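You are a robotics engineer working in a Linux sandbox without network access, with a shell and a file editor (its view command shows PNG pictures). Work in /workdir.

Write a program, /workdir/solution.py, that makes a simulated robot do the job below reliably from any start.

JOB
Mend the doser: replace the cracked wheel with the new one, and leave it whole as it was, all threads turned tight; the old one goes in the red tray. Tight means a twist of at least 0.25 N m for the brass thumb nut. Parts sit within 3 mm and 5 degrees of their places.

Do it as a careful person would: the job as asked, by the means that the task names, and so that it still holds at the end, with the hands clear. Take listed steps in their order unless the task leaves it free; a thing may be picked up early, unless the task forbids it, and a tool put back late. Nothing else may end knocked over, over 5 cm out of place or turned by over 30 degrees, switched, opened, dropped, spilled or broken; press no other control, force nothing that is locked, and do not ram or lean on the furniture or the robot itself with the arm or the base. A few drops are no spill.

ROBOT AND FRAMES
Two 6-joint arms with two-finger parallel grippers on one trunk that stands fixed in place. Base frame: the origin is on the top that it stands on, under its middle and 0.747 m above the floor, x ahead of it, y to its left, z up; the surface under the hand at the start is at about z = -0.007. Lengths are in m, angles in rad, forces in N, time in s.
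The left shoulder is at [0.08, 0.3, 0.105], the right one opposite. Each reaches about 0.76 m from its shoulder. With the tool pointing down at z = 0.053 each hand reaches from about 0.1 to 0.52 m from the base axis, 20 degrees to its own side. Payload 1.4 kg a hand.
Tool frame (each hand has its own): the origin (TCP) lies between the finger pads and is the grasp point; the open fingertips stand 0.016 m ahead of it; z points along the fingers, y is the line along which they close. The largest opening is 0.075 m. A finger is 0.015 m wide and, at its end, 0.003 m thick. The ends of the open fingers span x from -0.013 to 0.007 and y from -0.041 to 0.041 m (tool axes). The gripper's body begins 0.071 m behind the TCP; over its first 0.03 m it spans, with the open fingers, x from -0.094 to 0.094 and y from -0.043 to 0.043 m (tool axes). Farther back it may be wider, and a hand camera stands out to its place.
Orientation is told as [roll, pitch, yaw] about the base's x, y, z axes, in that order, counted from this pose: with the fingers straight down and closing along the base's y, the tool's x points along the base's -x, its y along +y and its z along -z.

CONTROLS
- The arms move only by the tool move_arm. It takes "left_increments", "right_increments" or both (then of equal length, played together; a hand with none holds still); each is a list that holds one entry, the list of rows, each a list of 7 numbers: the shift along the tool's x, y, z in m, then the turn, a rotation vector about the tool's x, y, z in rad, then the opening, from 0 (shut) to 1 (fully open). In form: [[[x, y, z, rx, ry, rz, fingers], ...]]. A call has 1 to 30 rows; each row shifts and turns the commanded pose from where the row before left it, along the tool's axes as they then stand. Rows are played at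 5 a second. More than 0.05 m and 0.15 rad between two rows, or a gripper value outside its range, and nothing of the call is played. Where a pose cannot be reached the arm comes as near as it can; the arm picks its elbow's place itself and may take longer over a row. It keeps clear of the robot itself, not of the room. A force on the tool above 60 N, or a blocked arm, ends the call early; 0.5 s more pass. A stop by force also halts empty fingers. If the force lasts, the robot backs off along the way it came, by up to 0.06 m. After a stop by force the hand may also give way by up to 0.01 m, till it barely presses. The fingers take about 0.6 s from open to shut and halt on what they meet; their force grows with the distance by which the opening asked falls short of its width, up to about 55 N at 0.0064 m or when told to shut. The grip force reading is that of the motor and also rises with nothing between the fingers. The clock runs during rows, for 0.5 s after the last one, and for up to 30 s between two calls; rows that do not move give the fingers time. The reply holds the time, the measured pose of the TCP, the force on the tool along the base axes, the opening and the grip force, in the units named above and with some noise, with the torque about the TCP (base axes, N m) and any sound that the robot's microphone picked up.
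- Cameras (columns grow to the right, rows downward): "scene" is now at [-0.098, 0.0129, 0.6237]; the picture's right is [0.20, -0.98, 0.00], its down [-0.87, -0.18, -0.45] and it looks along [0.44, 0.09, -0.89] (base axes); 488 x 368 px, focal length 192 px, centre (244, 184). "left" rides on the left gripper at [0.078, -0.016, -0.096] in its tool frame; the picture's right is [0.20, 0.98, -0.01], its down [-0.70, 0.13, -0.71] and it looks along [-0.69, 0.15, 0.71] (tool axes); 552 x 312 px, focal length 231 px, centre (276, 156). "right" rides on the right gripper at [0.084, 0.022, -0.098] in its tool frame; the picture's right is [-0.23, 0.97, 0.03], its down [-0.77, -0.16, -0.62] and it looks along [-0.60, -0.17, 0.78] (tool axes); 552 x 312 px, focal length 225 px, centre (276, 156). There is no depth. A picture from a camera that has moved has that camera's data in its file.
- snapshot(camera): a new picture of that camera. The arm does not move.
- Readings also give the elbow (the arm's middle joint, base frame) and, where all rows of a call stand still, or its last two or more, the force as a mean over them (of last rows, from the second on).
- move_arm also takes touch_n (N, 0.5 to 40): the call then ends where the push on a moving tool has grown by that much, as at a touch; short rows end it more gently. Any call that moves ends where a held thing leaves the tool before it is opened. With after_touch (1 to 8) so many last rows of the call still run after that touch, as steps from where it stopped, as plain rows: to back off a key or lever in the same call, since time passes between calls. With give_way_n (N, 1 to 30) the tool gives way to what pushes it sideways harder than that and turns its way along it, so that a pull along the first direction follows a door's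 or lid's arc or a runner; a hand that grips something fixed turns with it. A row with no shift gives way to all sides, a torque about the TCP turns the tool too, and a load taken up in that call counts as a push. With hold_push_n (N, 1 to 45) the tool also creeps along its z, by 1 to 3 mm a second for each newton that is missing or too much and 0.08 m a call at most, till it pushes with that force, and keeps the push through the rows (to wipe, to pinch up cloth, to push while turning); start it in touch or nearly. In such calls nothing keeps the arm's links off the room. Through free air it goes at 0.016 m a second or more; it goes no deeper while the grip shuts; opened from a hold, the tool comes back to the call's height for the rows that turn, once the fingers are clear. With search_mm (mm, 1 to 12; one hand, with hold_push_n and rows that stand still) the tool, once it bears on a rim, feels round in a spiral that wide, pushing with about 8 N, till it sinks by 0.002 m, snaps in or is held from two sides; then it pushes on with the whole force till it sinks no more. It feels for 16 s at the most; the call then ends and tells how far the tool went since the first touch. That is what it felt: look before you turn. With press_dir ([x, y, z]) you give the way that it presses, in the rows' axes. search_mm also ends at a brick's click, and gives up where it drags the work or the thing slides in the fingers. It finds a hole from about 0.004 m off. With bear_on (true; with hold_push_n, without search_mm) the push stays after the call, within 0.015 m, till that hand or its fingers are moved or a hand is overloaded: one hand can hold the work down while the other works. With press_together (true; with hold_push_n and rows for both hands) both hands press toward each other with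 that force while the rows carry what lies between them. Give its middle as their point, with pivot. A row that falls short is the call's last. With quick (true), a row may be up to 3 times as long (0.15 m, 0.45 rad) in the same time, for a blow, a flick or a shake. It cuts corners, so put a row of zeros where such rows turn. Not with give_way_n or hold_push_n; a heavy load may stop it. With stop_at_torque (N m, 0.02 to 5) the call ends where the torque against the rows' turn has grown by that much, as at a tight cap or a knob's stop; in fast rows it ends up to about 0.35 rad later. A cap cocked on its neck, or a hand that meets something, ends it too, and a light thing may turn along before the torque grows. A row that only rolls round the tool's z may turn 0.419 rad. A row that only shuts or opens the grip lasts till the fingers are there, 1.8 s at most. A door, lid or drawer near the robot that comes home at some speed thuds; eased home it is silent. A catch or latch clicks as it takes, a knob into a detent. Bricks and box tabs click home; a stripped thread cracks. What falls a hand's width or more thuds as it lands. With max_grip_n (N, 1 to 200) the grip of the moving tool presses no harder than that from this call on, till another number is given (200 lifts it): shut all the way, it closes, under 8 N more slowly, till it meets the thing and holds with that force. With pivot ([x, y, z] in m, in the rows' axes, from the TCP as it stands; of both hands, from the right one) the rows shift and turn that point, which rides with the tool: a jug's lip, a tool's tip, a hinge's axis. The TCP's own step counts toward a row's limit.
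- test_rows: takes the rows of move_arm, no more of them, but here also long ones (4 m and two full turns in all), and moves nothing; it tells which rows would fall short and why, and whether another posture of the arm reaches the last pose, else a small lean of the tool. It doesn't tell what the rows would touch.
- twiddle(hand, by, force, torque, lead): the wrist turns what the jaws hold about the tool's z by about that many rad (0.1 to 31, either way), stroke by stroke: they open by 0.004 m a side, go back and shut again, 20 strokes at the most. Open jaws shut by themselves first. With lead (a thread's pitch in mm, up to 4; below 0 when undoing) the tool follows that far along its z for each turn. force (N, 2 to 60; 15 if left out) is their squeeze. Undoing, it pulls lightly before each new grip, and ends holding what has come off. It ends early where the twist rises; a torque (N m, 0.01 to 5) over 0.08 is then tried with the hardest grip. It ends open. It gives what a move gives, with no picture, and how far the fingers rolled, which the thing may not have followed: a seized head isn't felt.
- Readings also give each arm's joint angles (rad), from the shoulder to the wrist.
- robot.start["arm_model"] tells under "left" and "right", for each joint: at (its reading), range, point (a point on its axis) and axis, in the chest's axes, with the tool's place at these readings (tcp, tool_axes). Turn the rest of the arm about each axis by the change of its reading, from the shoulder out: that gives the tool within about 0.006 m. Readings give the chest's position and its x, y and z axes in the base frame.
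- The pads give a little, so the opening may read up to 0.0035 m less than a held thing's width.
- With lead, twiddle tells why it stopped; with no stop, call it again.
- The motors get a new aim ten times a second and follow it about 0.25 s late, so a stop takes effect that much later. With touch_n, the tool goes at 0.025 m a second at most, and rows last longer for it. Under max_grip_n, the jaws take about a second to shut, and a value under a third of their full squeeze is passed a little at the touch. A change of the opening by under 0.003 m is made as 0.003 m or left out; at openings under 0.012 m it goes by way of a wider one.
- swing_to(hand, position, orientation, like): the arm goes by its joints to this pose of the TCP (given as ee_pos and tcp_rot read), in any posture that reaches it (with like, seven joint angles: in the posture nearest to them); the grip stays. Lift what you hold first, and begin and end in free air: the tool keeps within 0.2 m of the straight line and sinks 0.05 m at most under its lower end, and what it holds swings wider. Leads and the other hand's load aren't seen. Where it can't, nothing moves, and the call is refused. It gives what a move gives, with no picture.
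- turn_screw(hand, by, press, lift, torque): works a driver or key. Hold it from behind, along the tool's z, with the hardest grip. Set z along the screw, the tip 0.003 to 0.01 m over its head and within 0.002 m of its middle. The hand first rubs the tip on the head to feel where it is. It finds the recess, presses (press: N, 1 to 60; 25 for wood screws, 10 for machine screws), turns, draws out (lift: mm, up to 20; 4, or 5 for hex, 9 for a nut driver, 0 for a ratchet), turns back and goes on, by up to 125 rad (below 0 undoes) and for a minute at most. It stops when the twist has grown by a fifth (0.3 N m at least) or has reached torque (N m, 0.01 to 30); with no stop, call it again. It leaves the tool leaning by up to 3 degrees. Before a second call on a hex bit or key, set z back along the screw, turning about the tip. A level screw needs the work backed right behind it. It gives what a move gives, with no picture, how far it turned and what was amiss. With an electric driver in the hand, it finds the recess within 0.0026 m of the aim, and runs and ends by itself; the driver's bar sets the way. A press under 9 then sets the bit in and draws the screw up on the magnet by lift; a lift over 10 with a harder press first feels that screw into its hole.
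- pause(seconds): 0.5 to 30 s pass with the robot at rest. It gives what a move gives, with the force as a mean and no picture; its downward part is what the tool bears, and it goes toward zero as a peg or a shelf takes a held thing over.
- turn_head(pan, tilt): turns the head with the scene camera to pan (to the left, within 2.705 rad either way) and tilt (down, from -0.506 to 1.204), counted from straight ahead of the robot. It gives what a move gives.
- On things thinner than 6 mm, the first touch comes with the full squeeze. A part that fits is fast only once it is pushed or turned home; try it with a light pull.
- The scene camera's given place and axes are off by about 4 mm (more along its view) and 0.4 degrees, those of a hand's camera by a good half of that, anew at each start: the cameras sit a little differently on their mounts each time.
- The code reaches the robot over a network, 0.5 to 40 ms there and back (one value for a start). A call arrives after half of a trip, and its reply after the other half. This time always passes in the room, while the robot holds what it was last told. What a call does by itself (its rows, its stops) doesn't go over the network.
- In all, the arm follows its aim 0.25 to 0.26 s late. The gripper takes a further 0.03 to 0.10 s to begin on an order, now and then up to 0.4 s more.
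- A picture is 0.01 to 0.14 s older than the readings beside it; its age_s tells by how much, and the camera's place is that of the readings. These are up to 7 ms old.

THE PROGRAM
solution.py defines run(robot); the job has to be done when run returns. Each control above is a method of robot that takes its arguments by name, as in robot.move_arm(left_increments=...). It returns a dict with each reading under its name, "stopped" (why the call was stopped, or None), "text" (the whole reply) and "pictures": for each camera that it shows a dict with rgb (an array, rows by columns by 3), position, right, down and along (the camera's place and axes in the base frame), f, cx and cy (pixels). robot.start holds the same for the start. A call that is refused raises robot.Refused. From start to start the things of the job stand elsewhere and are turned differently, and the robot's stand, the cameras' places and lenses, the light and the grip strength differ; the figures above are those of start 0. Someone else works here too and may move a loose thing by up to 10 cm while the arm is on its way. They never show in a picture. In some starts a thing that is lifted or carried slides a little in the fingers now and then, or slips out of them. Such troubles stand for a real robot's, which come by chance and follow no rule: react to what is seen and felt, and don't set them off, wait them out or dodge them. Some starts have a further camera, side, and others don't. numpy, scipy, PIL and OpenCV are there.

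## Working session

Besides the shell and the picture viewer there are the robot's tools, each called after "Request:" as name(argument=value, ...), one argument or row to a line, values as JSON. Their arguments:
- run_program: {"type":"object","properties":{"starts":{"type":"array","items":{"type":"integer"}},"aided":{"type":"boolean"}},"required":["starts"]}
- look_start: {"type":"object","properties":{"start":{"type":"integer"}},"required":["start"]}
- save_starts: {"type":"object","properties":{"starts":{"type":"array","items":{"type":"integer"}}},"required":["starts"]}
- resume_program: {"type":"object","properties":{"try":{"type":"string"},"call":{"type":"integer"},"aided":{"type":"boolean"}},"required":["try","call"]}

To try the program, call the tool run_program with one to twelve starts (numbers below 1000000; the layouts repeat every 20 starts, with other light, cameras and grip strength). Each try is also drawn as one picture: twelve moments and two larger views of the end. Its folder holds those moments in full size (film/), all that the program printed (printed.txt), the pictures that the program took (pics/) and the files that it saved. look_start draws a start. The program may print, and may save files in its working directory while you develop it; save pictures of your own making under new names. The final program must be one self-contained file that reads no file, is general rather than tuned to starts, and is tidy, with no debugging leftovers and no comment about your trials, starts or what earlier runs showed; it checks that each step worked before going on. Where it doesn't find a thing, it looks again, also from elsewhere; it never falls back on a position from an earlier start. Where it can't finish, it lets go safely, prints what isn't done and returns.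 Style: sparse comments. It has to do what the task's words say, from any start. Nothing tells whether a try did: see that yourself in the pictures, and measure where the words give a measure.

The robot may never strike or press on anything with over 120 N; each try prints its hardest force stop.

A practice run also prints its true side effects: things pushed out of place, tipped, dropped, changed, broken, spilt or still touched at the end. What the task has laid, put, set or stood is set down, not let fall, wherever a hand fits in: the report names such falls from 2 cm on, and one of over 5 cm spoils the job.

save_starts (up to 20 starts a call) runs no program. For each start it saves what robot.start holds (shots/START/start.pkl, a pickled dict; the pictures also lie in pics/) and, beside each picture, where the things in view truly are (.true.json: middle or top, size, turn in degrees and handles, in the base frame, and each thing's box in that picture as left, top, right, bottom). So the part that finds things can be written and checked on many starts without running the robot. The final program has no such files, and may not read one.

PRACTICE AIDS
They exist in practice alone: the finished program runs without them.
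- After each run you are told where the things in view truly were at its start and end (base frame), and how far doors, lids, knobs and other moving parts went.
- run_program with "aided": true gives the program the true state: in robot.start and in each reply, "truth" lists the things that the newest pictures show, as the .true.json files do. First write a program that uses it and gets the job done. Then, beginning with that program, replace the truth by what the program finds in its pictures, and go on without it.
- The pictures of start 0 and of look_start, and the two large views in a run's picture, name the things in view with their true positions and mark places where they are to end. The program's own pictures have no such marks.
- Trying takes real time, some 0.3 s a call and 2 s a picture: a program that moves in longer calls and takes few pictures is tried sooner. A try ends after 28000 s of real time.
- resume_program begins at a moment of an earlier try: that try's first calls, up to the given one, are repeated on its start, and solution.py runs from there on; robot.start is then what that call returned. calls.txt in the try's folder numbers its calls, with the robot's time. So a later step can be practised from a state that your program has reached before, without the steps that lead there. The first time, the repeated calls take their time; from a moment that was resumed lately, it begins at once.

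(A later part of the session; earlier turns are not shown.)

```bash
cd /workdir && cat src/e_scene.py src/f_plan.py
```

```text
# ---------------------------------------------------------------- finding things

CELL = 5 * MM
TINTS = {
    "orange": lambda red, yellow, light: (red > 0.33) & (red < 1.2) & (yellow > 0.1),
    "red": lambda red, yellow, light: (red > 0.4) & (yellow < 0.7 * red),
    "yellow": lambda red, yellow, light: (yellow > 0.6) & (yellow > 1.5 * red) & (red > -0.05),
    "brown": lambda red, yellow, light: (red > 0.15) & (red < 0.95) & (yellow > 0.12) & (yellow < 0.3 + red),
    "brass": lambda red, yellow, light: (yellow > 0.22) | (red > 0.4),
    "black": lambda red, yellow, light: light < 0.55,
}


def tinted(view, tint, points):
    rgb = view.image[view.pixels(view.project(points))].clip(0)
    r, g, b = np.moveaxis(np.log(rgb + 12), -1, 0)
    light = rgb.max(axis=-1) / np.median(view.image[::4, ::4][view.free[::4, ::4]].max(axis=1))
    return TINTS[tint](r - g, g - b, light) & view.shows(points)


def smooth_regions(view, points):
    """For each point, the number of the picture's edgeless region that it lies in (or 0), and its colour."""
    image = np.log(cv2.GaussianBlur(view.image, (0, 0), 1.3) + 25)
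    slope = np.sqrt(sum((d ** 2).sum(axis=2) for d in np.gradient(image, axis=(0, 1))))
    smooth = (slope < 0.012 + 1.5 * np.median(slope[view.free])) & view.free
    pixels = view.pixels(view.project(points))
    return ndimage.label(ndimage.binary_erosion(smooth, np.ones((3, 3))))[0][pixels], image[pixels]


def clearance(points, posts):
    beside = np.hypot(points[:, :1] - posts[:, 0], points[:, 1:2] - posts[:, 1]) - posts[:, 3]
    return float(np.maximum(beside, points[:, 2:] - posts[:, 2]).min())


def level_grid(middle, reach, pitch, z):
    steps = np.arange(-reach, reach, pitch)
    return np.stack(np.meshgrid(middle[0] + steps, middle[1] + steps, [z], indexing="ij"), -1)[:, :, 0]


def loose(xy=0.0, z=0.0, tilt=0.0, yaw=0.0):
    return np.diag([xy, xy, z, tilt, tilt, yaw])


def joined(*spreads):
    return np.linalg.cholesky(sum(s @ s.T for s in spreads) + 1e-12 * np.eye(6))


class Thing:
    """Has a patch (x, z, radius) of one tint, and looks the same every period of yaw (0: any yaw)."""

    def __init__(self, name, shape, tint, patch, period):
        self.name, self.shape, self.tint, self.period = name, shape, tint, period
        self.patch = np.array(patch, float)
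        self.radius = np.hypot(*shape.marks[:, :2].T).max()
        self.T, self.seated = None, False


class Part(Thing):
    """A part of the doser, gripped at handle (x, z, width), that goes over a pin (y, top) down to z."""

    def __init__(self, name, shape, tint, patch, period, handle, pin, z):
        super().__init__(name, shape, tint, patch, period)
        self.handle, self.width = np.array([handle[0], 0, handle[1]]), handle[2]
        self.seat, self.depth, self.seated = np.array([0, pin[0], z]), pin[1] - z, True


class Scene:
    """Where things are. Every sighting of the doser also refines the arms' errors."""

    def __init__(self, arms):
        self.arms, self.records = arms, []
        self.doser, self.unit, self.table = None, 1.04 * MM, -5 * MM
        self.basis = block_diag(np.diag([0.1, 0.1, 6 * MM, 1, 0.04]), *[Arm.SPREAD] * len(arms))
        self.x, self.doubt = np.zeros(len(self.basis)), self.basis
        self.old, self.new = [
            Part(name, WHEEL, tint, (0, 11, 50), np.pi / 3, (0, 29.5, 22.3), (0, SPINDLE_TOP), 53.9)
            for name, tint in (("cracked wheel", "brown"), ("new wheel", "yellow"))]
        self.cover = Part("cover", COVER, "orange", (HOPPER_X, 52, 19), 2 * np.pi, (HOPPER_X, 38, 37.6),
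                          (0, SPINDLE_TOP), 65.7)
        self.nuts = [Part(f"{which} thumb nut", NUT, "brass", (0, 11, 13), 0, (0, 18, 23.7), (y, STUD_TOP), 70.2)
                     for which, y in (("left", STUD_Y), ("right", -STUD_Y))]
        self.knob = Part("knob", KNOB, "black", (0, 12, 18), 0, (0, 18.5, 30), (0, SPINDLE_TOP), 86.6)
        self.tray = Thing("red tray", TRAY, "red", (0, 12, 85), np.pi)
        self.parts, self.new.seated = [self.old, self.new, self.cover, *self.nuts, self.knob], False
        self.ground = self.room = None

    def size(self, thing):
        return MM if thing is self.tray else self.unit

    def seat(self, part, doser=None):
        return (self.doser if doser is None else doser) @ pose(part.seat * self.unit)

    def standing(self, without=None):
        """The shapes and poses of the doser and of the things on the table."""
        things = [t for t in [*self.parts, self.tray] if t is not without and t.T is not None and not t.seated]
        return [(self.assembly(without) * self.unit, self.doser)] + [(t.shape * self.size(t), t.T) for t in things]

    def posts(self, arm, without=None):
        """All that this arm has to keep clear of, as upright cylinders (x, y, top, radius)."""
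        posts = [(0, 0, self.table, 2.0), (0, 0, 0.04, 0.065), (-0.01, 0, 0.7, 0.05)]
        for other in self.arms:
            x, y = other.chain.base[:2]
            posts += [(x, y, 0.2, 0.05)] + [(x, y + dy, 0.025, 0.05) for dy in (-0.08, -0.04, 0.04, 0.08)]
            if other is not arm:
                posts += [(*(other.hand()[:2, 3] * k + [x, y] * np.full(2, 1 - k)), 0.6, 0.11) for k in (0.6, 1)]
        for shape, T in self.standing(without):
            if T is self.tray.T:
                posts += [(*p, 6 * MM) for p in apply(T, shape.marks[shape.marks[:, 2] > 0.01, :3])]
            else:
                posts += list(np.c_[apply(T, shape.solids[:, [0, 1, 4]]), shape.solids[:, 2]])
        return np.array(posts)

    def map_table(self, views):
        """Finds how far each point of the table is from anything that is not bare table."""
        self.ground = level_grid((0.25, 0), 0.8, CELL, self.table)
        x, y, _ = np.moveaxis(apply(inv(self.doser), self.ground) / self.unit, -1, 0)
        off_plate = np.maximum(abs(x - 5) - 60, abs(y) - 92)
        ring, regions = (off_plate > 8) & (off_plate < 35), [smooth_regions(view, self.ground) for view in views]
        tone = np.median(np.vstack([colours[ring & (labels > 0)] for labels, colours in regions]), axis=0)
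        votes = 0
        for view, (labels, colours) in zip(views, regions):
            near = view.shows(self.ground) & (np.linalg.norm(self.ground - view.T[:3, 3], axis=-1) < 0.6)
            alike = near & (np.ptp(colours - tone, axis=-1) < 0.12) & (abs((colours - tone).mean(axis=-1)) < 0.5)
            sizes, agreeing = [np.bincount(labels[cells], minlength=labels.max() + 1) for cells in (near, alike)]
            table = (agreeing > 0.6 * sizes) & (sizes > 600)
            votes = votes + (table[labels] & (labels > 0) & alike) - 0.24 * near
        labels = ndimage.label(ndimage.binary_opening((votes > 0) & (off_plate > 0), iterations=2))[0]
        bare = np.isin(labels, labels[ring & (labels > 0)])
        for thing in (self.new, self.tray):
            bare |= np.linalg.norm(self.ground - thing.T[:3, 3], axis=-1) < thing.radius * self.size(thing) + 0.015
        self.room = ndimage.distance_transform_edt(bare) * CELL

    def assembly(self, without=None):
        """The doser's shape with the parts that are on it."""
        on = [part for part in self.parts if part.seated and part is not without]
        shape = HOUSING
        for part in [self.cover, *self.nuts, self.knob]:
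            if part in on:
                shape += part.shape.at(*part.seat)
            elif part is not self.cover:
                shape += SPINDLE if part is self.knob else STUD.at(0, part.seat[1], 0)
        if self.old in on or self.new in on:
            shape += Shape([circle(0, 0, 84.5, 11.15, 22)], [(0, 0, 11.15, 70, 84.5), (0, 0, 49, 54, 64.5)])
        return shape

    def columns(self, arm):
        return 5 + len(Arm.USUAL) * self.arms.index(arm) + np.arange(len(Arm.USUAL))

    def rates(self, view, origin):
        rates = np.zeros((6, len(self.x)))
        rates[2, 2] = 1
        rates[:, self.columns(view.arm)] = -shifted(view.arm.hand_rates(view.q), view.arm.hand(view.q)[:3, 3], origin)
        return rates

    def doser_rates(self, view):
        rates = self.rates(view, self.doser[:3, 3])
        rates[[0, 1, 5], [0, 1, 3]] = 1
        rates[:3, 4] = apply(view.arm.hand(view.q), view.arm.mount[:3, 3]) - self.doser[:3, 3]
        return rates

    def jitter(self, view, origin):
        return shifted(loose(0.5 * MM, 0.4 * MM, 0.0025, 0.0025), view.hand[:3, 3], origin)

    def spread(self, view, origin):
        """How far off a thing that stands at a known place may appear."""
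        return joined(self.rates(view, origin) @ self.doubt, self.jitter(view, origin))

    def learn(self, sighting):
        view = sighting.view
        if self.doser is None:
            self.doser = self.first = pose([*sighting.T[:2, 3], self.table], UP * heading(sighting.T[:3, 0]))
        jitter = self.jitter(view, sighting.T[:3, 3])
        weight = np.linalg.inv(2 * np.linalg.inv(sighting.information + np.eye(6)) + jitter @ jitter.T)
        self.records.append(Record(view.arm, view.q, inv(view.T) @ sighting.T, self.unit, weight))
        for _ in range(3):
            H, b = np.eye(len(self.x)), -self.x
            for record in self.records:
                seen = record.seen.copy()
                seen[:3, 3] *= self.unit / record.unit
                miss = gap(self.doser, record.arm.hand(record.q) @ record.arm.mount @ seen)
                J, weight = self.doser_rates(record) @ self.basis, record.weight
                if sum(other.arm is record.arm for other in self.records) > 3:
                    weight = weight / (1 + miss @ weight @ miss / 30)
                H, b = H + J.T @ weight @ J, b + J.T @ weight @ miss
            self.x = self.x + np.linalg.solve(H, b)
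            values = self.basis @ self.x
            self.doser = nudged(self.first, values[:3], UP * values[3])
            self.table, self.unit = self.doser[2, 3], 1.04 * MM * np.exp(values[4])
            for arm in self.arms:
                arm.errors = Arm.USUAL + values[self.columns(arm)]
        self.doubt = self.basis @ np.linalg.cholesky(np.linalg.inv(H))

    def sight_doser(self, view, others=(), without=None, slack=2.0):
        spread = joined(self.doser_rates(view) @ self.doubt, slack * self.jitter(view, self.doser[:3, 3]))
        seen = locate(view, self.assembly(without) * self.unit, self.doser, spread, others)
        return seen if seen.support > 0.45 and seen.count > 70 else None

    def patches(self, view, part, middle, reach, count):
        """The places where the picture has most nearly the part's patch of colour."""
        z, radius = part.patch[1:] * self.size(part)
        grid = level_grid(middle, reach, radius / 6, self.table + z)
        patch = tinted(view, part.tint, grid).astype(np.float32)
        worth = cv2.blur(patch, (11, 11)) - 1.2 * cv2.blur(patch, (25, 25))
        peaks = np.argwhere((worth == ndimage.maximum_filter(worth, 9)) & (worth > 0.2))
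        places = []
        for i, j in sorted(peaks, key=lambda at: -worth[tuple(at)]):
            if all(norm(grid[i, j] - place) > radius for place in places):
                places.append(grid[i, j])
        return places[:count]

    def search(self, view, part, middle, reach, count=3, others=()):
        """Sightings of a part that stands on the table anywhere within reach of middle."""
        shape, (x, z, radius) = part.shape * self.size(part), part.patch * self.size(part)
        shape, found = shape.at(-x, 0, -z), []
        for place in self.patches(view, part, middle, reach, count):
            spread, ray = self.spread(view, place), place - view.T[:3, 3]
            spread[:3] = np.outer(ray / ray[2], spread[2])
            spread = joined(spread, loose(1.5 * MM + radius / 10, yaw=0.07 * (part.period > 0)))
            guesses = [pose(place, UP * yaw) for yaw in np.arange(0, max(part.period, 0.1), np.pi / 12)]
            tries = [(*best, guess) for guess in guesses for best in scan(view, shape, guess, spread, others, 3, 2500)]
            tries.sort(key=lambda entry: -entry[0])
            fits = [Sighting(view, shape, guess, spread, others, start, (6, 5, 4, 3, 3, 2, 2))
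                    for _, start, guess in tries[:6]]
            if fits:
                found.append(max(fits, key=lambda fit: fit.score))
                found[-1].T = found[-1].T @ pose([-x, 0, -z])
        return sorted(found, key=lambda fit: -fit.score)


# ---------------------------------------------------------------- planning

ROOMY = 15 * MM


def turned(T, period):
    """T and the poses that do as well for a thing that repeats every period."""
    return [T @ pose(turn=UP * yaw) for yaw in np.arange(0, 2 * np.pi - 0.01, period or np.pi / 9)]


class Planner:
    """Chooses how one arm holds one part, and where it lays it aside."""

    def __init__(self, scene, arm, part):
        self.scene, self.arm, self.part = scene, arm, part
        self.opening = part.width * scene.unit + 12 * MM
        self.body, self.posts = arm.body(self.opening), scene.posts(arm, part)
        self.view, self.doser = arm.preview(part.width * scene.unit), scene.assembly(part) * scene.unit

    def cost(self, T, grip, seated):
        """How awkward it is to bring the part straight down to T, or up from it."""
        arm, hand = self.arm, T @ grip
        lift = self.part.depth * self.scene.unit + 6 * MM if seated else 35 * MM
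        low = arm.joints(hand)
        high = None if low is None else arm.joints(raised(hand, lift), low)
        if high is None:
            return np.inf
        room = clearance(apply(raised(hand, 10 * MM), self.body), self.posts)
        room_above = clearance(apply(hand, self.body[self.body[:, 2] < -0.06]), self.posts)
        if room < 2 * MM or room_above < ROOMY + 3 * MM:
            return np.inf
        margin = min(arm.chain.margin(low), arm.chain.margin(high))
        cost = 0.15 * abs(low[5]) + np.clip([2 - room / 0.005, 1 - room_above / 0.04, 1 - margin / 0.15], 0, 2).sum()
        if seated:
            self.view.T = raised(hand, lift) @ arm.mount
            held = [(self.part.shape * self.scene.unit, raised(T, lift))]
            cost += 150 / (len(self.view.visible(self.doser, self.scene.doser, held)[0]) + 1)
        return cost

    def best_of(self, goals, grip, seated):
        costs = [self.cost(T, grip, seated) for T in goals]
        return min(costs), goals[int(np.argmin(costs))]

    def grip(self, T, goals=(), to_seat=False):
        """The cost and the hand's pose on the part at T, from where it can be brought to one of the goals."""
        best = np.inf, None
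        for pitch in (0, 0.15, -0.15, 0.3, -0.3, 0.45, 0.6, 0.75):
            leaning = abs(pitch) * (20 if self.part in self.scene.nuts else 2)
            if leaning > best[0]:
                break
            grips = [tool_pose(self.part.handle * self.scene.unit, yaw, pitch) for yaw in np.arange(24) * np.pi / 12]
            costs = [leaning + self.cost(T, grip, self.part.seated) for grip in grips]
            for k in np.argsort(costs):
                if costs[k] < best[0]:
                    cost = costs[k] + (self.best_of(goals, grips[k], to_seat)[0] if goals else 0)
                    best = (cost, grips[k]) if cost < best[0] else best
        return best

    def spare_place(self, grip):
        """A pose on bare table, well apart from other things."""
        scene, radius = self.scene, self.part.radius * self.scene.unit

        def distance(p):
            return np.linalg.norm(scene.ground[..., :2] - p[:2], axis=-1)

        room = scene.room
        for thing in [*scene.parts, scene.tray]:
            if thing is not self.part and thing.T is not None:
                room = np.minimum(room, distance(thing.T[:3, 3]) - thing.radius * scene.size(thing))
        out, room = distance(self.arm.chain.base), room - radius
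        worth = 25 * np.minimum(room, 0.06) - 100 * (out - 0.27) ** 2 - 2 * distance(scene.doser[:3, 3])
        worth -= 8 * apply(inv(scene.doser), scene.ground)[..., 0].clip(0)
        worth[(room < 8 * MM) | (out > 0.55) | (scene.ground[..., 0] < 0.03)] = -np.inf
        found = []
        while worth.max() > -np.inf and len(found) < 6:
            cell = np.unravel_index(worth.argmax(), worth.shape)
            cost, T = self.best_of(turned(pose(scene.ground[cell]), 0), grip, False)
            if cost < np.inf:
                found.append((cost - worth[cell], T))
            worth[distance(scene.ground[cell]) < 0.03] = -np.inf
        if not found:
            raise Failed(f"there is no room to lay the {self.part.name} aside")
        return min(found, key=lambda entry: entry[0])[1]


def route(arm, goal, body, posts):
    """Joint angles that lead up, across and down to goal, no higher than the body needs."""
    def column(q):
        T, rungs = arm.hand(q), [q]
        for lift in np.arange(0.012, 0.3 - T[2, 3], 0.012):
            try:
                rungs.append(arm.reach(raised(T, lift), rungs[-1]))
            except Failed:
                break
        return rungs

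    def roomy(q):
        return clearance(apply(arm.hand(q), body), posts) >= need

    sides = column(arm.q), column(goal)
    need = min(ROOMY, *[max(clearance(apply(arm.hand(q), body), posts) for q in side) for side in sides])
    i, j = [next(k for k, q in enumerate(side) if roomy(q)) for side in sides]
    while True:
        a, b = sides[0][i], sides[1][j]
        count = int(np.abs(a - b) @ [0.5, 0.3, 0.3, 0.2, 0.2, 0.15] / 0.012) + 2
        if all(roomy(q) for q in np.linspace(a, b, count)):
            return sides[0][1:i + 1] + sides[1][j::-1]
        can = i + 1 < len(sides[0]), j + 1 < len(sides[1])
        if not any(can):
            raise Failed("there is no clear way for the hand")
        if can[0] and (not can[1] or arm.hand(a)[2, 3] < arm.hand(b)[2, 3]):
            i += 1
        else:
            j += 1
```

```bash
cd /workdir && cat src/g_job.py
```

```text
# ---------------------------------------------------------------- the job

class Job:
    ROLL, LEAD = 1.8, 1.0 / (2 * np.pi)

    def __init__(self, robot):
        self.arms = [Arm(robot, side) for side in ("left", "right")]
        self.scene, self.arm = Scene(self.arms), self.arms[0]
        self.held = self.grasp = self.grip = None

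    # looking

    def lookout(self, arm, point, height, roll):
        out = np.clip(norm((point - arm.chain.base)[:2]), 0.19, 0.42)
        bearing = arm.bearing(point)
        place = arm.chain.base * [1, 1, 0] + out * direction(bearing) + UP * (self.scene.table + height)
        return arm.reach(tool_pose(place, bearing - roll))

    def perch(self, arm, bearing, roll=0.0, pitch=0.3):
        bearing, roll = np.sign(arm.chain.base[1]) * np.array([bearing, roll])
        place = arm.chain.base * [1, 1, 0] + 0.2 * direction(bearing) + 0.2 * UP
        return arm.reach(tool_pose(place, bearing, pitch) @ pose(turn=UP * roll))

    def find_doser(self):
        scene, views = self.scene, []
        doser = Thing("doser", scene.assembly(), "orange", (HOPPER_X, 117.6, 19), 2 * np.pi)
        for arm in self.arms:
            arm.swing(arm.reach(raised(arm.hand(), 0.19 - arm.hand()[2, 3])))
        for bearing, pitch in ((0, 0.3), (-0.6, 0.6), (0.6, 0.6)):
            fresh = [] if views else [arm.first_view for arm in self.arms]
            for arm in self.arms:
                for roll in (1.6, 0.55, -0.55, -1.6):
                    arm.swing(self.perch(arm, bearing, roll, pitch), opening=15 * MM)
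                    fresh.append(arm.look())
                if not views:
                    arm.find_mount([view for view in fresh if view.arm is arm])
            views += fresh
            found = [fit for view in fresh for fit in scene.search(view, doser, (0.3, 0), 0.6)
                     if fit.support > 0.52 and fit.score > 120]
            if found:
                best = max(found, key=lambda fit: fit.score)
                scene.learn(best)
                for view in views:
                    if view is not best.view:
                        view.place()
                        self.see_doser(view)
                return views
        raise Failed("the doser is not in sight")

    def see_doser(self, view, without=None):
        others = [(self.held.shape * self.scene.unit, view.hand @ inv(self.grip))] if self.held else []
        seen = self.scene.sight_doser(view, others, without)
        note("doser", seen, self.scene.doser)
        if seen and not self.held:
            in_camera = inv(view.T) @ seen.T
            self.scene.learn(seen)
            view.place()
            seen.T = view.T @ in_camera
        return seen

    def survey(self):
        scene, views = self.scene, self.find_doser()
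        self.arm = min(self.arms, key=lambda arm: norm(arm.chain.base - scene.doser[:3, 3]))
        for arm in self.arms:
            if arm is not self.arm:
                arm.swing(self.perch(arm, 0.9))
        for y, roll in ((0, -1.6), (0.06, -0.8), (-0.06, -0.3), (-0.06, 0.8), (0.06, 1.2), (0, 1.6)):
            roll *= np.sign(self.arm.chain.base[1])
            self.travel(self.lookout(self.arm, apply(scene.doser, (0, y, 0)), 0.165, roll), 50 * MM)
            views.append(self.arm.look())
            self.see_doser(views[-1])
        for view in views:
            view.place()
        for thing in (scene.tray, scene.new):
            if not self.spot(thing, views):
                self.hunt(thing)
        scene.map_table(views)
        cover = scene.cover
        cover.T = Planner(scene, self.arm, cover).spare_place(tool_pose(cover.handle * scene.unit, 0))

    def spot(self, thing, views, reach=0.7):
        """Looks for a thing on the table in these pictures."""
        scene = self.scene
        middle = (scene.doser if thing.T is None else thing.T)[:3, 3]
        found = [fit for view in views for fit in scene.search(view, thing, middle, reach, 3, scene.standing(thing))]
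        note("spot " + thing.name, *found)
        found = [fit for fit in found if fit.support > 0.65 and fit.count > 0.4 * len(thing.shape.marks)]
        if found:
            thing.T = self.on_table(max(found, key=lambda fit: fit.score + 20 * (fit.view.arm is self.arm)).T)
        return bool(found)

    def on_table(self, T):
        return pose([*T[:2, 3], self.scene.table], UP * heading(T[:3, 0]))

    def hunt(self, thing):
        base = self.arm.chain.base
        places = [] if thing.T is None else [(thing.T[:3, 3], 0.15, roll) for roll in (0, 1.5, -1.5)]
        places += [(base + 0.3 * direction(bearing), 0.19, roll)
                   for roll in (0, 1.5, -1.5) for bearing in np.linspace(-1.2, 1.2, 4)]
        for place in places:
            self.travel(self.lookout(self.arm, *place), 15 * MM)
            if self.spot(thing, [self.arm.look()]):
                return
        raise Failed(f"the {thing.name} is not in sight")

    def see_held(self, view):
        """Finds how the part sits between the fingers."""
        part, guess = self.held, view.hand @ inv(self.grasp)
        axes = np.kron(np.eye(2), view.hand[:3, :3])
        for slack in (1, 4):
            spread = axes @ np.diag([1.5 * MM * slack, 0.3 * MM, 0.7 * MM * slack, 0.008, 0.02 * slack, 0.001])
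            spread = joined(shifted(spread, view.hand[:3, 3], guess[:3, 3]), self.spin(part, guess, 0.02 * slack))
            seen = locate(view, part.shape * self.scene.unit, guess, spread)
            note("held", seen, guess)
            if seen.support > 0.45:
                self.grip = inv(seen.T) @ view.hand
                return seen.T
        raise Failed(f"the {part.name} is not to be seen in the hand")

    def spin(self, part, T, angle):
        return shifted(loose(yaw=angle * (part.period > 0)), apply(T, part.handle * self.scene.unit), T[:3, 3])

    # moving

    def travel(self, goal, opening=None):
        arm, body = self.arm, self.arm.body(max(self.arm.width, opening or 0))
        if self.held:
            marks = self.held.shape.marks[:, :3] * self.scene.unit
            body = np.vstack([body, apply(inv(self.grip), marks * [1, 1, 0])])
        arm.swing(*route(arm, goal, body, self.scene.posts(arm, self.held)), opening=opening)

    def settle(self, T, tolerance=0.7 * MM):
        for _ in range(4):
            self.arm.line(T)
            miss = gap(self.arm.hand(), T)
            note("settle", miss)
            if norm(miss[:2]) < tolerance and abs(miss[2]) < 1.2 * MM:
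                break

    def choose_grip(self, part, T, goals, to_seat):
        grip = Planner(self.scene, self.arm, part).grip(T, goals, to_seat)[1]
        if grip is None:
            raise Failed(f"the {part.name} cannot be reached")
        return grip

    def opening(self, part):
        return part.width * self.scene.unit + 12 * MM

    def overlap(self, part):
        """How far the fingertips reach below the top of a part that they hold."""
        return (part.shape.marks[:, 2].max() - part.handle[2]) * self.scene.unit + TIP

    def close_on(self, part, T):
        self.arm.grip(0.0)
        note("closed", self.arm.width, gap(T @ self.grip, self.arm.hand()))
        if abs(self.arm.width + MM - part.width * self.scene.unit) > 3 * MM:
            raise Failed(f"the fingers missed the {part.name}")
        self.held = part
        self.grasp = self.grip = inv(T) @ self.arm.hand()
        self.grasp[:3, 3] -= self.grasp[:3, 1] * (self.grasp[:3, 1] @ (self.grasp[:3, 3] - part.handle * self.scene.unit))

    def come_to_seat(self, part, grip):
        """Brings the open fingers round a part on the doser; gives the part's pose."""
        scene, arm = self.scene, self.arm
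        self.travel(arm.reach(raised(scene.seat(part) @ grip, self.overlap(part) + 10 * MM)), self.opening(part))
        view = arm.look()
        seen = self.see_doser(view)
        T, self.grip = scene.seat(part, seen and seen.T), grip
        self.settle(T @ grip)
        return T

    def pull_off(self, part, goals=()):
        T = self.come_to_seat(part, self.choose_grip(part, self.scene.seat(part), goals, False))
        self.close_on(part, T)
        self.lift_off(part, T)

    def lift_off(self, part, T):
        arm = self.arm
        clear = raised(arm.hand(), (T @ self.grip)[2, 3] + part.depth * self.scene.unit + 6 * MM - arm.hand()[2, 3])
        for extra in (0, 8 * MM, 16 * MM):
            arm.line(raised(clear, extra), 5 * MM, free=False)
            note("lift", gap(clear, arm.hand()))
            if arm.hand()[2, 3] > clear[2, 3] - 5 * MM:
                part.seated = False
                self.see_held(arm.look())
                return
        raise Failed(f"the {part.name} does not come off")

    def pick_up(self, part, goals):
        scene, arm = self.scene, self.arm
        for _ in range(5):
            grip = self.choose_grip(part, part.T, goals, True)
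            self.travel(arm.reach(raised(part.T @ grip, self.overlap(part) + 20 * MM)), self.opening(part) + 8 * MM)
            view = arm.look()
            spread = joined(scene.spread(view, part.T[:3, 3]), loose(2 * MM), self.spin(part, part.T, 0.03))
            seen = locate(view, part.shape * scene.unit, part.T, spread, scene.standing(part))
            note("lying", seen, part.T)
            if seen.support > 0.5:
                break
            if not self.spot(part, [view], 0.15):
                self.hunt(part)
        else:
            raise Failed(f"the {part.name} is not where it seemed to be")
        part.T, self.grip = self.on_table(seen.T), grip
        self.settle(seen.T @ grip)
        self.close_on(part, seen.T)
        arm.line(raised(arm.hand(), 15 * MM), 5 * MM)
        self.see_held(arm.look())

    def set_down(self, goals):
        arm, part = self.arm, self.held
        cost, T = Planner(self.scene, arm, part).best_of(goals, self.grip, False)
        self.travel(arm.reach(raised(T @ self.grip, 12 * MM)))
        self.see_held(arm.look())
        arm.line(raised(T @ self.grip, -4 * MM), 3 * MM, free=False)
        note("down", gap(T @ self.grip, arm.hand()))
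        part.T = self.on_table(arm.hand() @ inv(self.grip))
        self.release()

    def release(self):
        part, self.held = self.held, None
        self.arm.grip(self.opening(part))
        self.arm.line(raised(self.arm.hand(), self.overlap(part) + 12 * MM))

    def hold_over_seat(self, part, goal, height):
        """Brings the held part to this height over its seat by sight; gives the seat as seen."""
        arm = self.arm
        for attempt in range(10):
            view = arm.look()
            T = self.see_held(view)
            seen = self.see_doser(view)
            seat = (seen.T if seen else self.scene.doser) @ goal
            miss = gap(T, raised(seat, height))
            note("over", miss)
            if norm(miss[:2]) < (0.5 + 0.08 * attempt) * MM and abs(miss[2]) < 2 * MM and norm(miss[3:]) < 0.02:
                return seat
            self.settle(raised(seat, height) @ self.grip, 0.5 * MM)
        raise Failed(f"the {part.name} does not line up with its seat")

    def lower(self, goal):
        """Lets the hand down to goal in short pushes; gives how far above it the hand stays."""
        arm = self.arm
        while True:
            left = arm.hand()[2, 3] - goal[2, 3]
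            arm.line(raised(goal, max(left - 9 * MM, -4 * MM)), 2 * MM, free=False)
            note("lower", gap(goal, arm.hand()), arm)
            now = arm.hand()[2, 3] - goal[2, 3]
            if now < 0.5 * MM or now > left - 1.5 * MM:
                return now

    def bring_to_seat(self, part, goals, entry):
        scene, arm = self.scene, self.arm
        T = Planner(scene, arm, part).best_of(goals, self.grip, True)[1]
        self.travel(arm.reach(raised(T @ self.grip, part.depth * scene.unit + 8 * MM)))
        return self.hold_over_seat(part, inv(scene.doser) @ T, entry * scene.unit + 3 * MM)

    # threads

    def roll(self, hand):
        """How far the hand is turned clockwise from looking straight away from its arm's foot."""
        return wrap(self.arm.bearing(hand[:3, 3]) - heading(-hand[:3, 0]))

    def rolled(self, T, roll):
        """The hand's pose at this roll, with the nut that it grips at T."""
        return T @ pose(turn=UP * (self.roll(T @ self.grip) - roll)) @ self.grip

    def turn(self, T, roll, lead=0.0, **options):
        """Rolls the hand about the nut at T, following a thread's lead; gives the nut's new place."""
        start, T = self.roll(self.arm.hand()), pose(T[:3, 3])
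        angles = np.linspace(0, roll - start, int(abs(roll - start) / 0.38) + 2)[1:]
        places = [raised(T, -angle * lead * self.scene.unit) for angle in angles]
        self.arm.follow([self.rolled(place, start + angle) for place, angle in zip(places, angles)], **options)
        return raised(T, (start - self.roll(self.arm.hand())) * lead * self.scene.unit)

    def regrip(self, nut, T, roll):
        self.held, self.grip = None, tool_pose(nut.handle * self.scene.unit, 0)
        self.arm.grip(self.opening(nut))
        T = self.turn(T, roll)
        self.settle(self.rolled(T, roll), 1.0 * MM)
        self.close_on(nut, T)

    def on_thread(self):
        """Tries the held nut with a light pull."""
        before = self.arm.hand()
        self.arm.line(raised(before, 10 * MM), 4 * MM, free=False)
        note("pulled", gap(before, self.arm.hand())[:3], self.arm)
        return self.arm.hand()[2, 3] < before[2, 3] + 5 * MM

    def unscrew(self, nut):
        seat = self.scene.seat(nut)
        yaw = self.arm.bearing(seat[:3, 3]) - self.ROLL - heading(seat[:3, 0])
        T = self.come_to_seat(nut, tool_pose(nut.handle * self.scene.unit, yaw))
        self.close_on(nut, T)
        for _ in range(20):
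            T = raised(self.turn(raised(T, MM), -self.ROLL, self.LEAD, free=False), -MM)
            if not self.on_thread():
                return self.lift_off(nut, seat)
            T[2, 3] = min(T[2, 3], seat[2, 3] + 6 * MM)
            self.regrip(nut, T, self.ROLL)
        raise Failed(f"the {nut.name} does not come off")

    def screw_on(self, nut):
        scene, arm = self.scene, self.arm
        self.pick_up(nut, ())
        seat = self.bring_to_seat(nut, [self.rolled(scene.seat(nut), -self.ROLL) @ inv(self.grip)], nut.depth)
        T = raised(seat, 5 * MM + self.lower(raised(seat @ self.grip, 5 * MM)))
        for stroke in range(20):
            T = raised(self.turn(raised(T, -2 * MM), self.ROLL, self.LEAD, free=False, stop_at_torque=0.2), 2 * MM)
            T[2, 3] = max(T[2, 3], seat[2, 3])
            note("turned", gap(T @ self.grip, arm.hand())[:3], T[2, 3] - seat[2, 3], arm)
            if arm.stopped and stroke > 0 and self.tighten(nut, T):
                return self.release()
            if not nut.seated and not self.on_thread():
                raise Failed(f"the {nut.name} has not taken the thread")
            nut.seated = True
            self.regrip(nut, T, -self.ROLL)
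        raise Failed(f"the {nut.name} does not get tight")

    def tighten(self, nut, T):
        self.regrip(nut, T, -self.ROLL)
        twists = []
        for angle in np.arange(0.1, 1.25, 0.1):
            self.turn(T, angle - self.ROLL, free=False)
            twists.append(self.arm.twist())
            note("twist", twists[-1], gap(T @ self.grip, self.arm.hand())[:3], self.arm)
            if len(twists) > 1 and min(twists[-2:]) > 0.42:
                break
        return np.mean(twists[-2:]) > 0.32

    # steps

    def take_off(self, part):
        if part in self.scene.nuts:
            self.unscrew(part)
        else:
            self.pull_off(part)
        self.set_down([Planner(self.scene, self.arm, part).spare_place(self.grip)])

    def discard(self, part):
        goals = turned(raised(self.scene.tray.T, 3 * MM), 0)
        self.pull_off(part, goals)
        self.set_down(goals)

    def put_on(self, part):
        scene = self.scene
        goals = turned(scene.seat(part), part.period or 2 * np.pi)
        self.pick_up(part, goals)
        seat = self.bring_to_seat(part, goals, STUD_TOP - part.seat[2] if part is scene.cover else part.depth)
        left = self.lower(seat @ self.grip)
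        if part is scene.knob:
            self.arm.line(raised(seat @ self.grip, -20 * MM), 3 * MM, free=False)
            note("pushed", gap(seat @ self.grip, self.arm.hand()), self.arm)
        elif left > 2 * MM:
            raise Failed(f"the {part.name} does not go home")
        part.seated = True
        self.release()

    def steps(self):
        scene = self.scene
        return [*[(self.take_off, part) for part in (scene.knob, *scene.nuts, scene.cover)],
                (self.discard, scene.old), (self.put_on, scene.new), (self.put_on, scene.cover),
                *[(self.screw_on, nut) for nut in scene.nuts], (self.put_on, scene.knob)]
```

```bash
cd /workdir && cat build.sh dev/tail.py dev/common.py dev/show.py; ls dev runs
```

```text
#!/bin/bash
# build.sh [RESUME-tuple] [LAST] [extra file]
cd /workdir; { cat src/*.py dev/tail.py; echo "RESUME=${1:-None}; LAST=${2:-None}"; [ -n "$3" ] && cat "$3"; } > solution.py; python -m py_compile solution.py


# ---- development harness
import pickle, time, traceback
np.set_printoptions(precision=1, suppress=True, linewidth=220)
DEV = dict(calls=0, truth={}, reply={}, clock=0, job=None, views=[], pics=0)
LOG = open('log.txt', 'w')
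def note(tag, *args):
    out = []; seen = None
    for a in args:
        if isinstance(a, Sighting): seen = a; out.append('%.2f/%d/%.1f' % (a.support, a.count, getattr(a, 'surprise', 0)))
        elif isinstance(a, Arm): out.append('F%s T%s w%.1f' % (a.force, a.torque * 100, a.width * 1e3))
        elif isinstance(a, np.ndarray) and a.shape == (4, 4): out.append(str(gap(a, seen.T) * 1e3) if seen else '-')
        elif isinstance(a, (np.ndarray, float)): out.append(str(np.round(a * 1e3, 1)))
        else: out.append(str(a))
    print('  [%d %.0fs]' % (DEV['calls'], DEV['clock']), tag, ' '.join(' '.join(out).split()), file=LOG, flush=True)
class Spy:
    def __init__(s, robot): s._r = robot; s.start = robot.start; s.Refused = robot.Refused
    def __getattr__(s, name):
        def call(**kw):
            r = getattr(s._r, name)(**kw); DEV['calls'] += 1; DEV['clock'] = r.get('clock', DEV['clock'])
            if name != 'snapshot':
                extra = [l for l in r['text'].split('\n') if l and not l.startswith(('left_', 'right_', 'chest', 'head', 'clock')) and 'joints allow' not in l]
                if extra: note('TEXT', str(extra)[:300])
            else: DEV['truth'] = [t for t in r.get('truth', []) if 'centre' in t]; DEV['pics'] += 1
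            return r
        return call
_look = Arm.look
def look(self):
    v = _look(self); job = DEV['job']; sc = job.scene
    DEV['views'].append(dict(call=DEV['calls'], side=self.side, png=cv2.imencode('.png', v.rgb)[1], f=v.f, c=v.centre + 0.5, q=v.q, w=v.width_read, truth=DEV['truth'], state=state(job, False)))
    return v
Arm.look = look
def state(job, full=True):
    sc = job.scene
    s = dict(arms=[{k: copy.copy(v) for k, v in a.__dict__.items() if k not in ('robot', 'chain', 'first_view')} for a in job.arms],
             scene={k: copy.copy(getattr(sc, k, None)) for k in ('doser', 'first', 'unit', 'table', 'x', 'doubt') + (('ground', 'room') if full else ())},
             things=[{k: copy.copy(v) for k, v in t.__dict__.items() if k != 'shape'} for t in sc.parts + [sc.tray]], arm=job.arms.index(job.arm),
             held=None if job.held is None else sc.parts.index(job.held), job={k: copy.copy(v) for k, v in job.__dict__.items() if k not in ('arms', 'arm', 'scene', 'held')})
    if full: s['records'] = [(job.arms.index(r.arm), *r[1:]) for r in sc.records]
    return s
def restore(job, s):
    sc = job.scene
    for a, d in zip(job.arms, s['arms']): a.__dict__.update(d)
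    sc.__dict__.update(s['scene']); job.__dict__.update(s['job']); job.arm = job.arms[s['arm']]
    for t, d in zip(sc.parts + [sc.tray], s['things']): t.__dict__.update({k: v for k, v in d.items() if k in ('T', 'seated', 'seat', 'turn')})
    job.held = None if s['held'] is None else sc.parts[s['held']]
    sc.records = [Record(job.arms[r[0]], *r[1:]) for r in s.get('records', [])]
def run(robot):
    job = DEV['job'] = Job(Spy(robot)); states = {}; t0 = time.time()
    try:
        if RESUME: restore(job, pickle.load(open('/workdir/runs/%s/states.pkl' % RESUME[0], 'rb'))[RESUME[1]])
        else: job.survey()
        if 'experiment' in globals(): return experiment(job)
        for k, (step, part) in list(enumerate(job.steps()))[RESUME[1] if RESUME else 0:LAST]:
            states[k] = state(job); note('=== step', k, step.__name__, part.name, 'band', job.arm.band, 'trim', job.arm.trim)
            step(part)
        print('all steps done')
    except Exception as e:
        note('EXC', traceback.format_exc()); print('ended:', repr(e))
    finally:
        print('calls', DEV['calls'], 'pics', DEV['pics'], 'clock', DEV['clock'], 'real %.0f' % (time.time() - t0))
        pickle.dump(states, open('states.pkl', 'wb')); pickle.dump(DEV['views'], open('views.pkl', 'wb'))
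import sys,pickle,time
sys.path.insert(0,'/workdir/dev')
from show import *
import glob
for f in sorted(glob.glob('/workdir/src/*.py')): exec(compile(open(f).read(),f,'exec'))
np.set_printoptions(precision=2,suppress=True,linewidth=200)
def toolT(r,side): return pose(r[side+'_ee_pos'],Rotation.from_euler('xyz',r[side+'_tcp_rot']).as_rotvec())@np.diag([-1.,1,-1,1])
def camT(p): return pose(p['position'],Rotation.from_matrix(np.array([p['right'],p['down'],p['along']]).T).as_rotvec())
def mkview(pic,tool,mount,w):
    v=View(pic,tool@mount); v.blank_out([apply(tool,h) for h in hand_hulls(w)]); v.tool=tool; return v
def draw(v,items,S=2,im=None):
    if im is None:
        im=cv2.resize(v.rgb,None,fx=S,fy=S,interpolation=cv2.INTER_CUBIC)
        cn=cv2.findContours(cv2.resize(v.free.astype(np.uint8),None,fx=S,fy=S),cv2.RETR_LIST,cv2.CHAIN_APPROX_NONE)[0]; cv2.drawContours(im,cn,-1,(90,90,255),1)
    for P,col in items:
        for u in v.project(P):
            x,y=((u+0.5)*S).round().astype(int)
            if 1<=x<im.shape[1]-1 and 1<=y<im.shape[0]-1: im[y-1:y+1,x-1:x+1]=col
    return im
def about(point,origin,shift,turn):
    B=np.diag([shift]*3+[turn]*3); B[:3,3:]=np.cross(np.eye(3),origin-point).T*turn; return B
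def mounts(i,d):
    X=pickle.load(open('/workdir/dev/mount.pkl','rb'))
    return {s:nudged(inv(toolT(d['start'],s))@camT(d['start']['pictures'][s]),X[2*i+k,:3],X[2*i+k,3:]) for k,s in enumerate(('left','right'))}
def truthdoser(t):
    c=t['doser cover']; s=(c['size'][0]+c['size'][1]+c['size'][2]+t['new wheel']['size'][0]+t['new wheel']['size'][1])/(0.174+0.1176+0.052+0.0987+0.1)
    z=np.mean([t['new wheel']['foot_top_z'][0],t['red tray']['foot_top_z'][0],c['foot_top_z'][0]-0.0657*s,c['foot_top_z'][1]-0.1176*s])
    return pose([*np.mean([t[k]['centre'][:2] for k in('cracked wheel','black doser knob')],0),z],UP*np.radians(c['yaw']+90)),s
def replay(i):
    d=load(i)
    class R: start=d['start']
    arms={s:Arm(R,s) for s in('left','right')}; views=[]
    for s in arms: views.append(HandView(d['start']['pictures'][s],arms[s])); views[-1].tag='start'
    for e in d['log']:
        a=arms[e['side']]; a.read(e['last'],np.sign(e['dq'])); views.append(HandView(e['pic'],a)); views[-1].tag=e['tag']
    return d,arms,views
def cached(i):
    d,arms,views=replay(i); c=pickle.load(open(f'/workdir/data/c{i}.pkl','rb')); sc=Scene(list(arms.values()))
    for k,a in arms.items(): a.mount,a.errors=c['mounts'][k],c['errors'][k]
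    sc.doser,sc.unit,sc.doubt=c['doser'],c['unit'],c['doubt']; sc.table=sc.doser[2,3]
    for v in views: v.place()
    return d,arms,views,sc
def runviews(run):
    """yields (entry, job, view) with the job's state as it was at each picture"""
    import re
    run=glob.glob('/workdir/runs/'+run)[0]; i=int(re.search(r'start(\d+)',run)[1])%20; d=load(i)
    class R: start=d['start']; Refused=Exception
    job=Job(R); src=open('/workdir/dev/tail.py').read(); exec(src[src.index('def restore'):src.index('def run(')],globals())
    for e in pickle.load(open(run+'/views.pkl','rb')):
        restore(job,e['state']); a=job.arms[e['side']=='right']
        yield e,job,HandView(dict(rgb=cv2.imdecode(e['png'],1),f=e['f'],cx=e['c'][0],cy=e['c'][1]),a)
def crop(v,items,at,S=3,w=300,h=260):
    im=draw(v,items,S=S); c=v.project(at)*S
    x,y=int(np.clip(c[0]-w/2,0,im.shape[1]-w)),int(np.clip(c[1]-h/2,0,im.shape[0]-h)); return im[y:y+h,x:x+w]
def note(*a): pass
import pickle,sys,numpy as np,cv2
from PIL import Image
def grid(ims,cols,out,scale=1):
    ims=[cv2.resize(m,None,fx=scale,fy=scale,interpolation=cv2.INTER_AREA if scale<1 else cv2.INTER_CUBIC) for m in ims]
    h=max(m.shape[0] for m in ims); w=max(m.shape[1] for m in ims)
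    W=np.zeros((h*((len(ims)+cols-1)//cols),w*cols,3),np.uint8)
    for i,m in enumerate(ims):
        if m.ndim==2: m=np.dstack([m]*3)
        W[h*(i//cols):h*(i//cols)+m.shape[0],w*(i%cols):w*(i%cols)+m.shape[1]]=m
    Image.fromarray(W).save(out)
def label(m,t):
    m=m.copy(); cv2.putText(m,str(t),(4,22),0,0.7,(0,255,255),2); return m
def load(i): return pickle.load(open(f'/workdir/data/{i}.pkl','rb'))
dev:
an1.py
an2.py
an3.py
bundle.py
cal.pkl
cal1.py
cal2.py
cal3.py
cal4.py
collect.py
common.py
exp1.py
exp2.py
fitfinger.py
fitwheel.py
geom.pkl
kin.py
lib0.py
lib1.py
mkcache.py
mount.pkl
moved.py
sheet.py
show.py
sight.pkl
t1.py
t10.py
t2.py
t3.py
t4.py
t5.py
t6.py
t7.py
t8.py
t9.py
tail.py
tri.py
vis0.py
ws.py
x1.py
x2.py

runs:
002_start1
003_start11
004_start11
005_start11
006_start11
007_start11
008_start11
009_start11
010_start0
010_start1
010_start3
010_start5
011_start10
011_start11
011_start2
011_start4
011_start6
011_start7
011_start8
011_start9
012_start12
012_start13
012_start14
012_start15
012_start16
012_start17
012_start18
012_start19
013_start0
013_start2
014_start11
015_start11
015_start4
016_start11
016_start4
017_start4
018_start4
019_start0
019_start1
019_start2
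019_start3
019_start5
019_start6
019_start7
019_start8
020_start1
020_start6
020_start7
```

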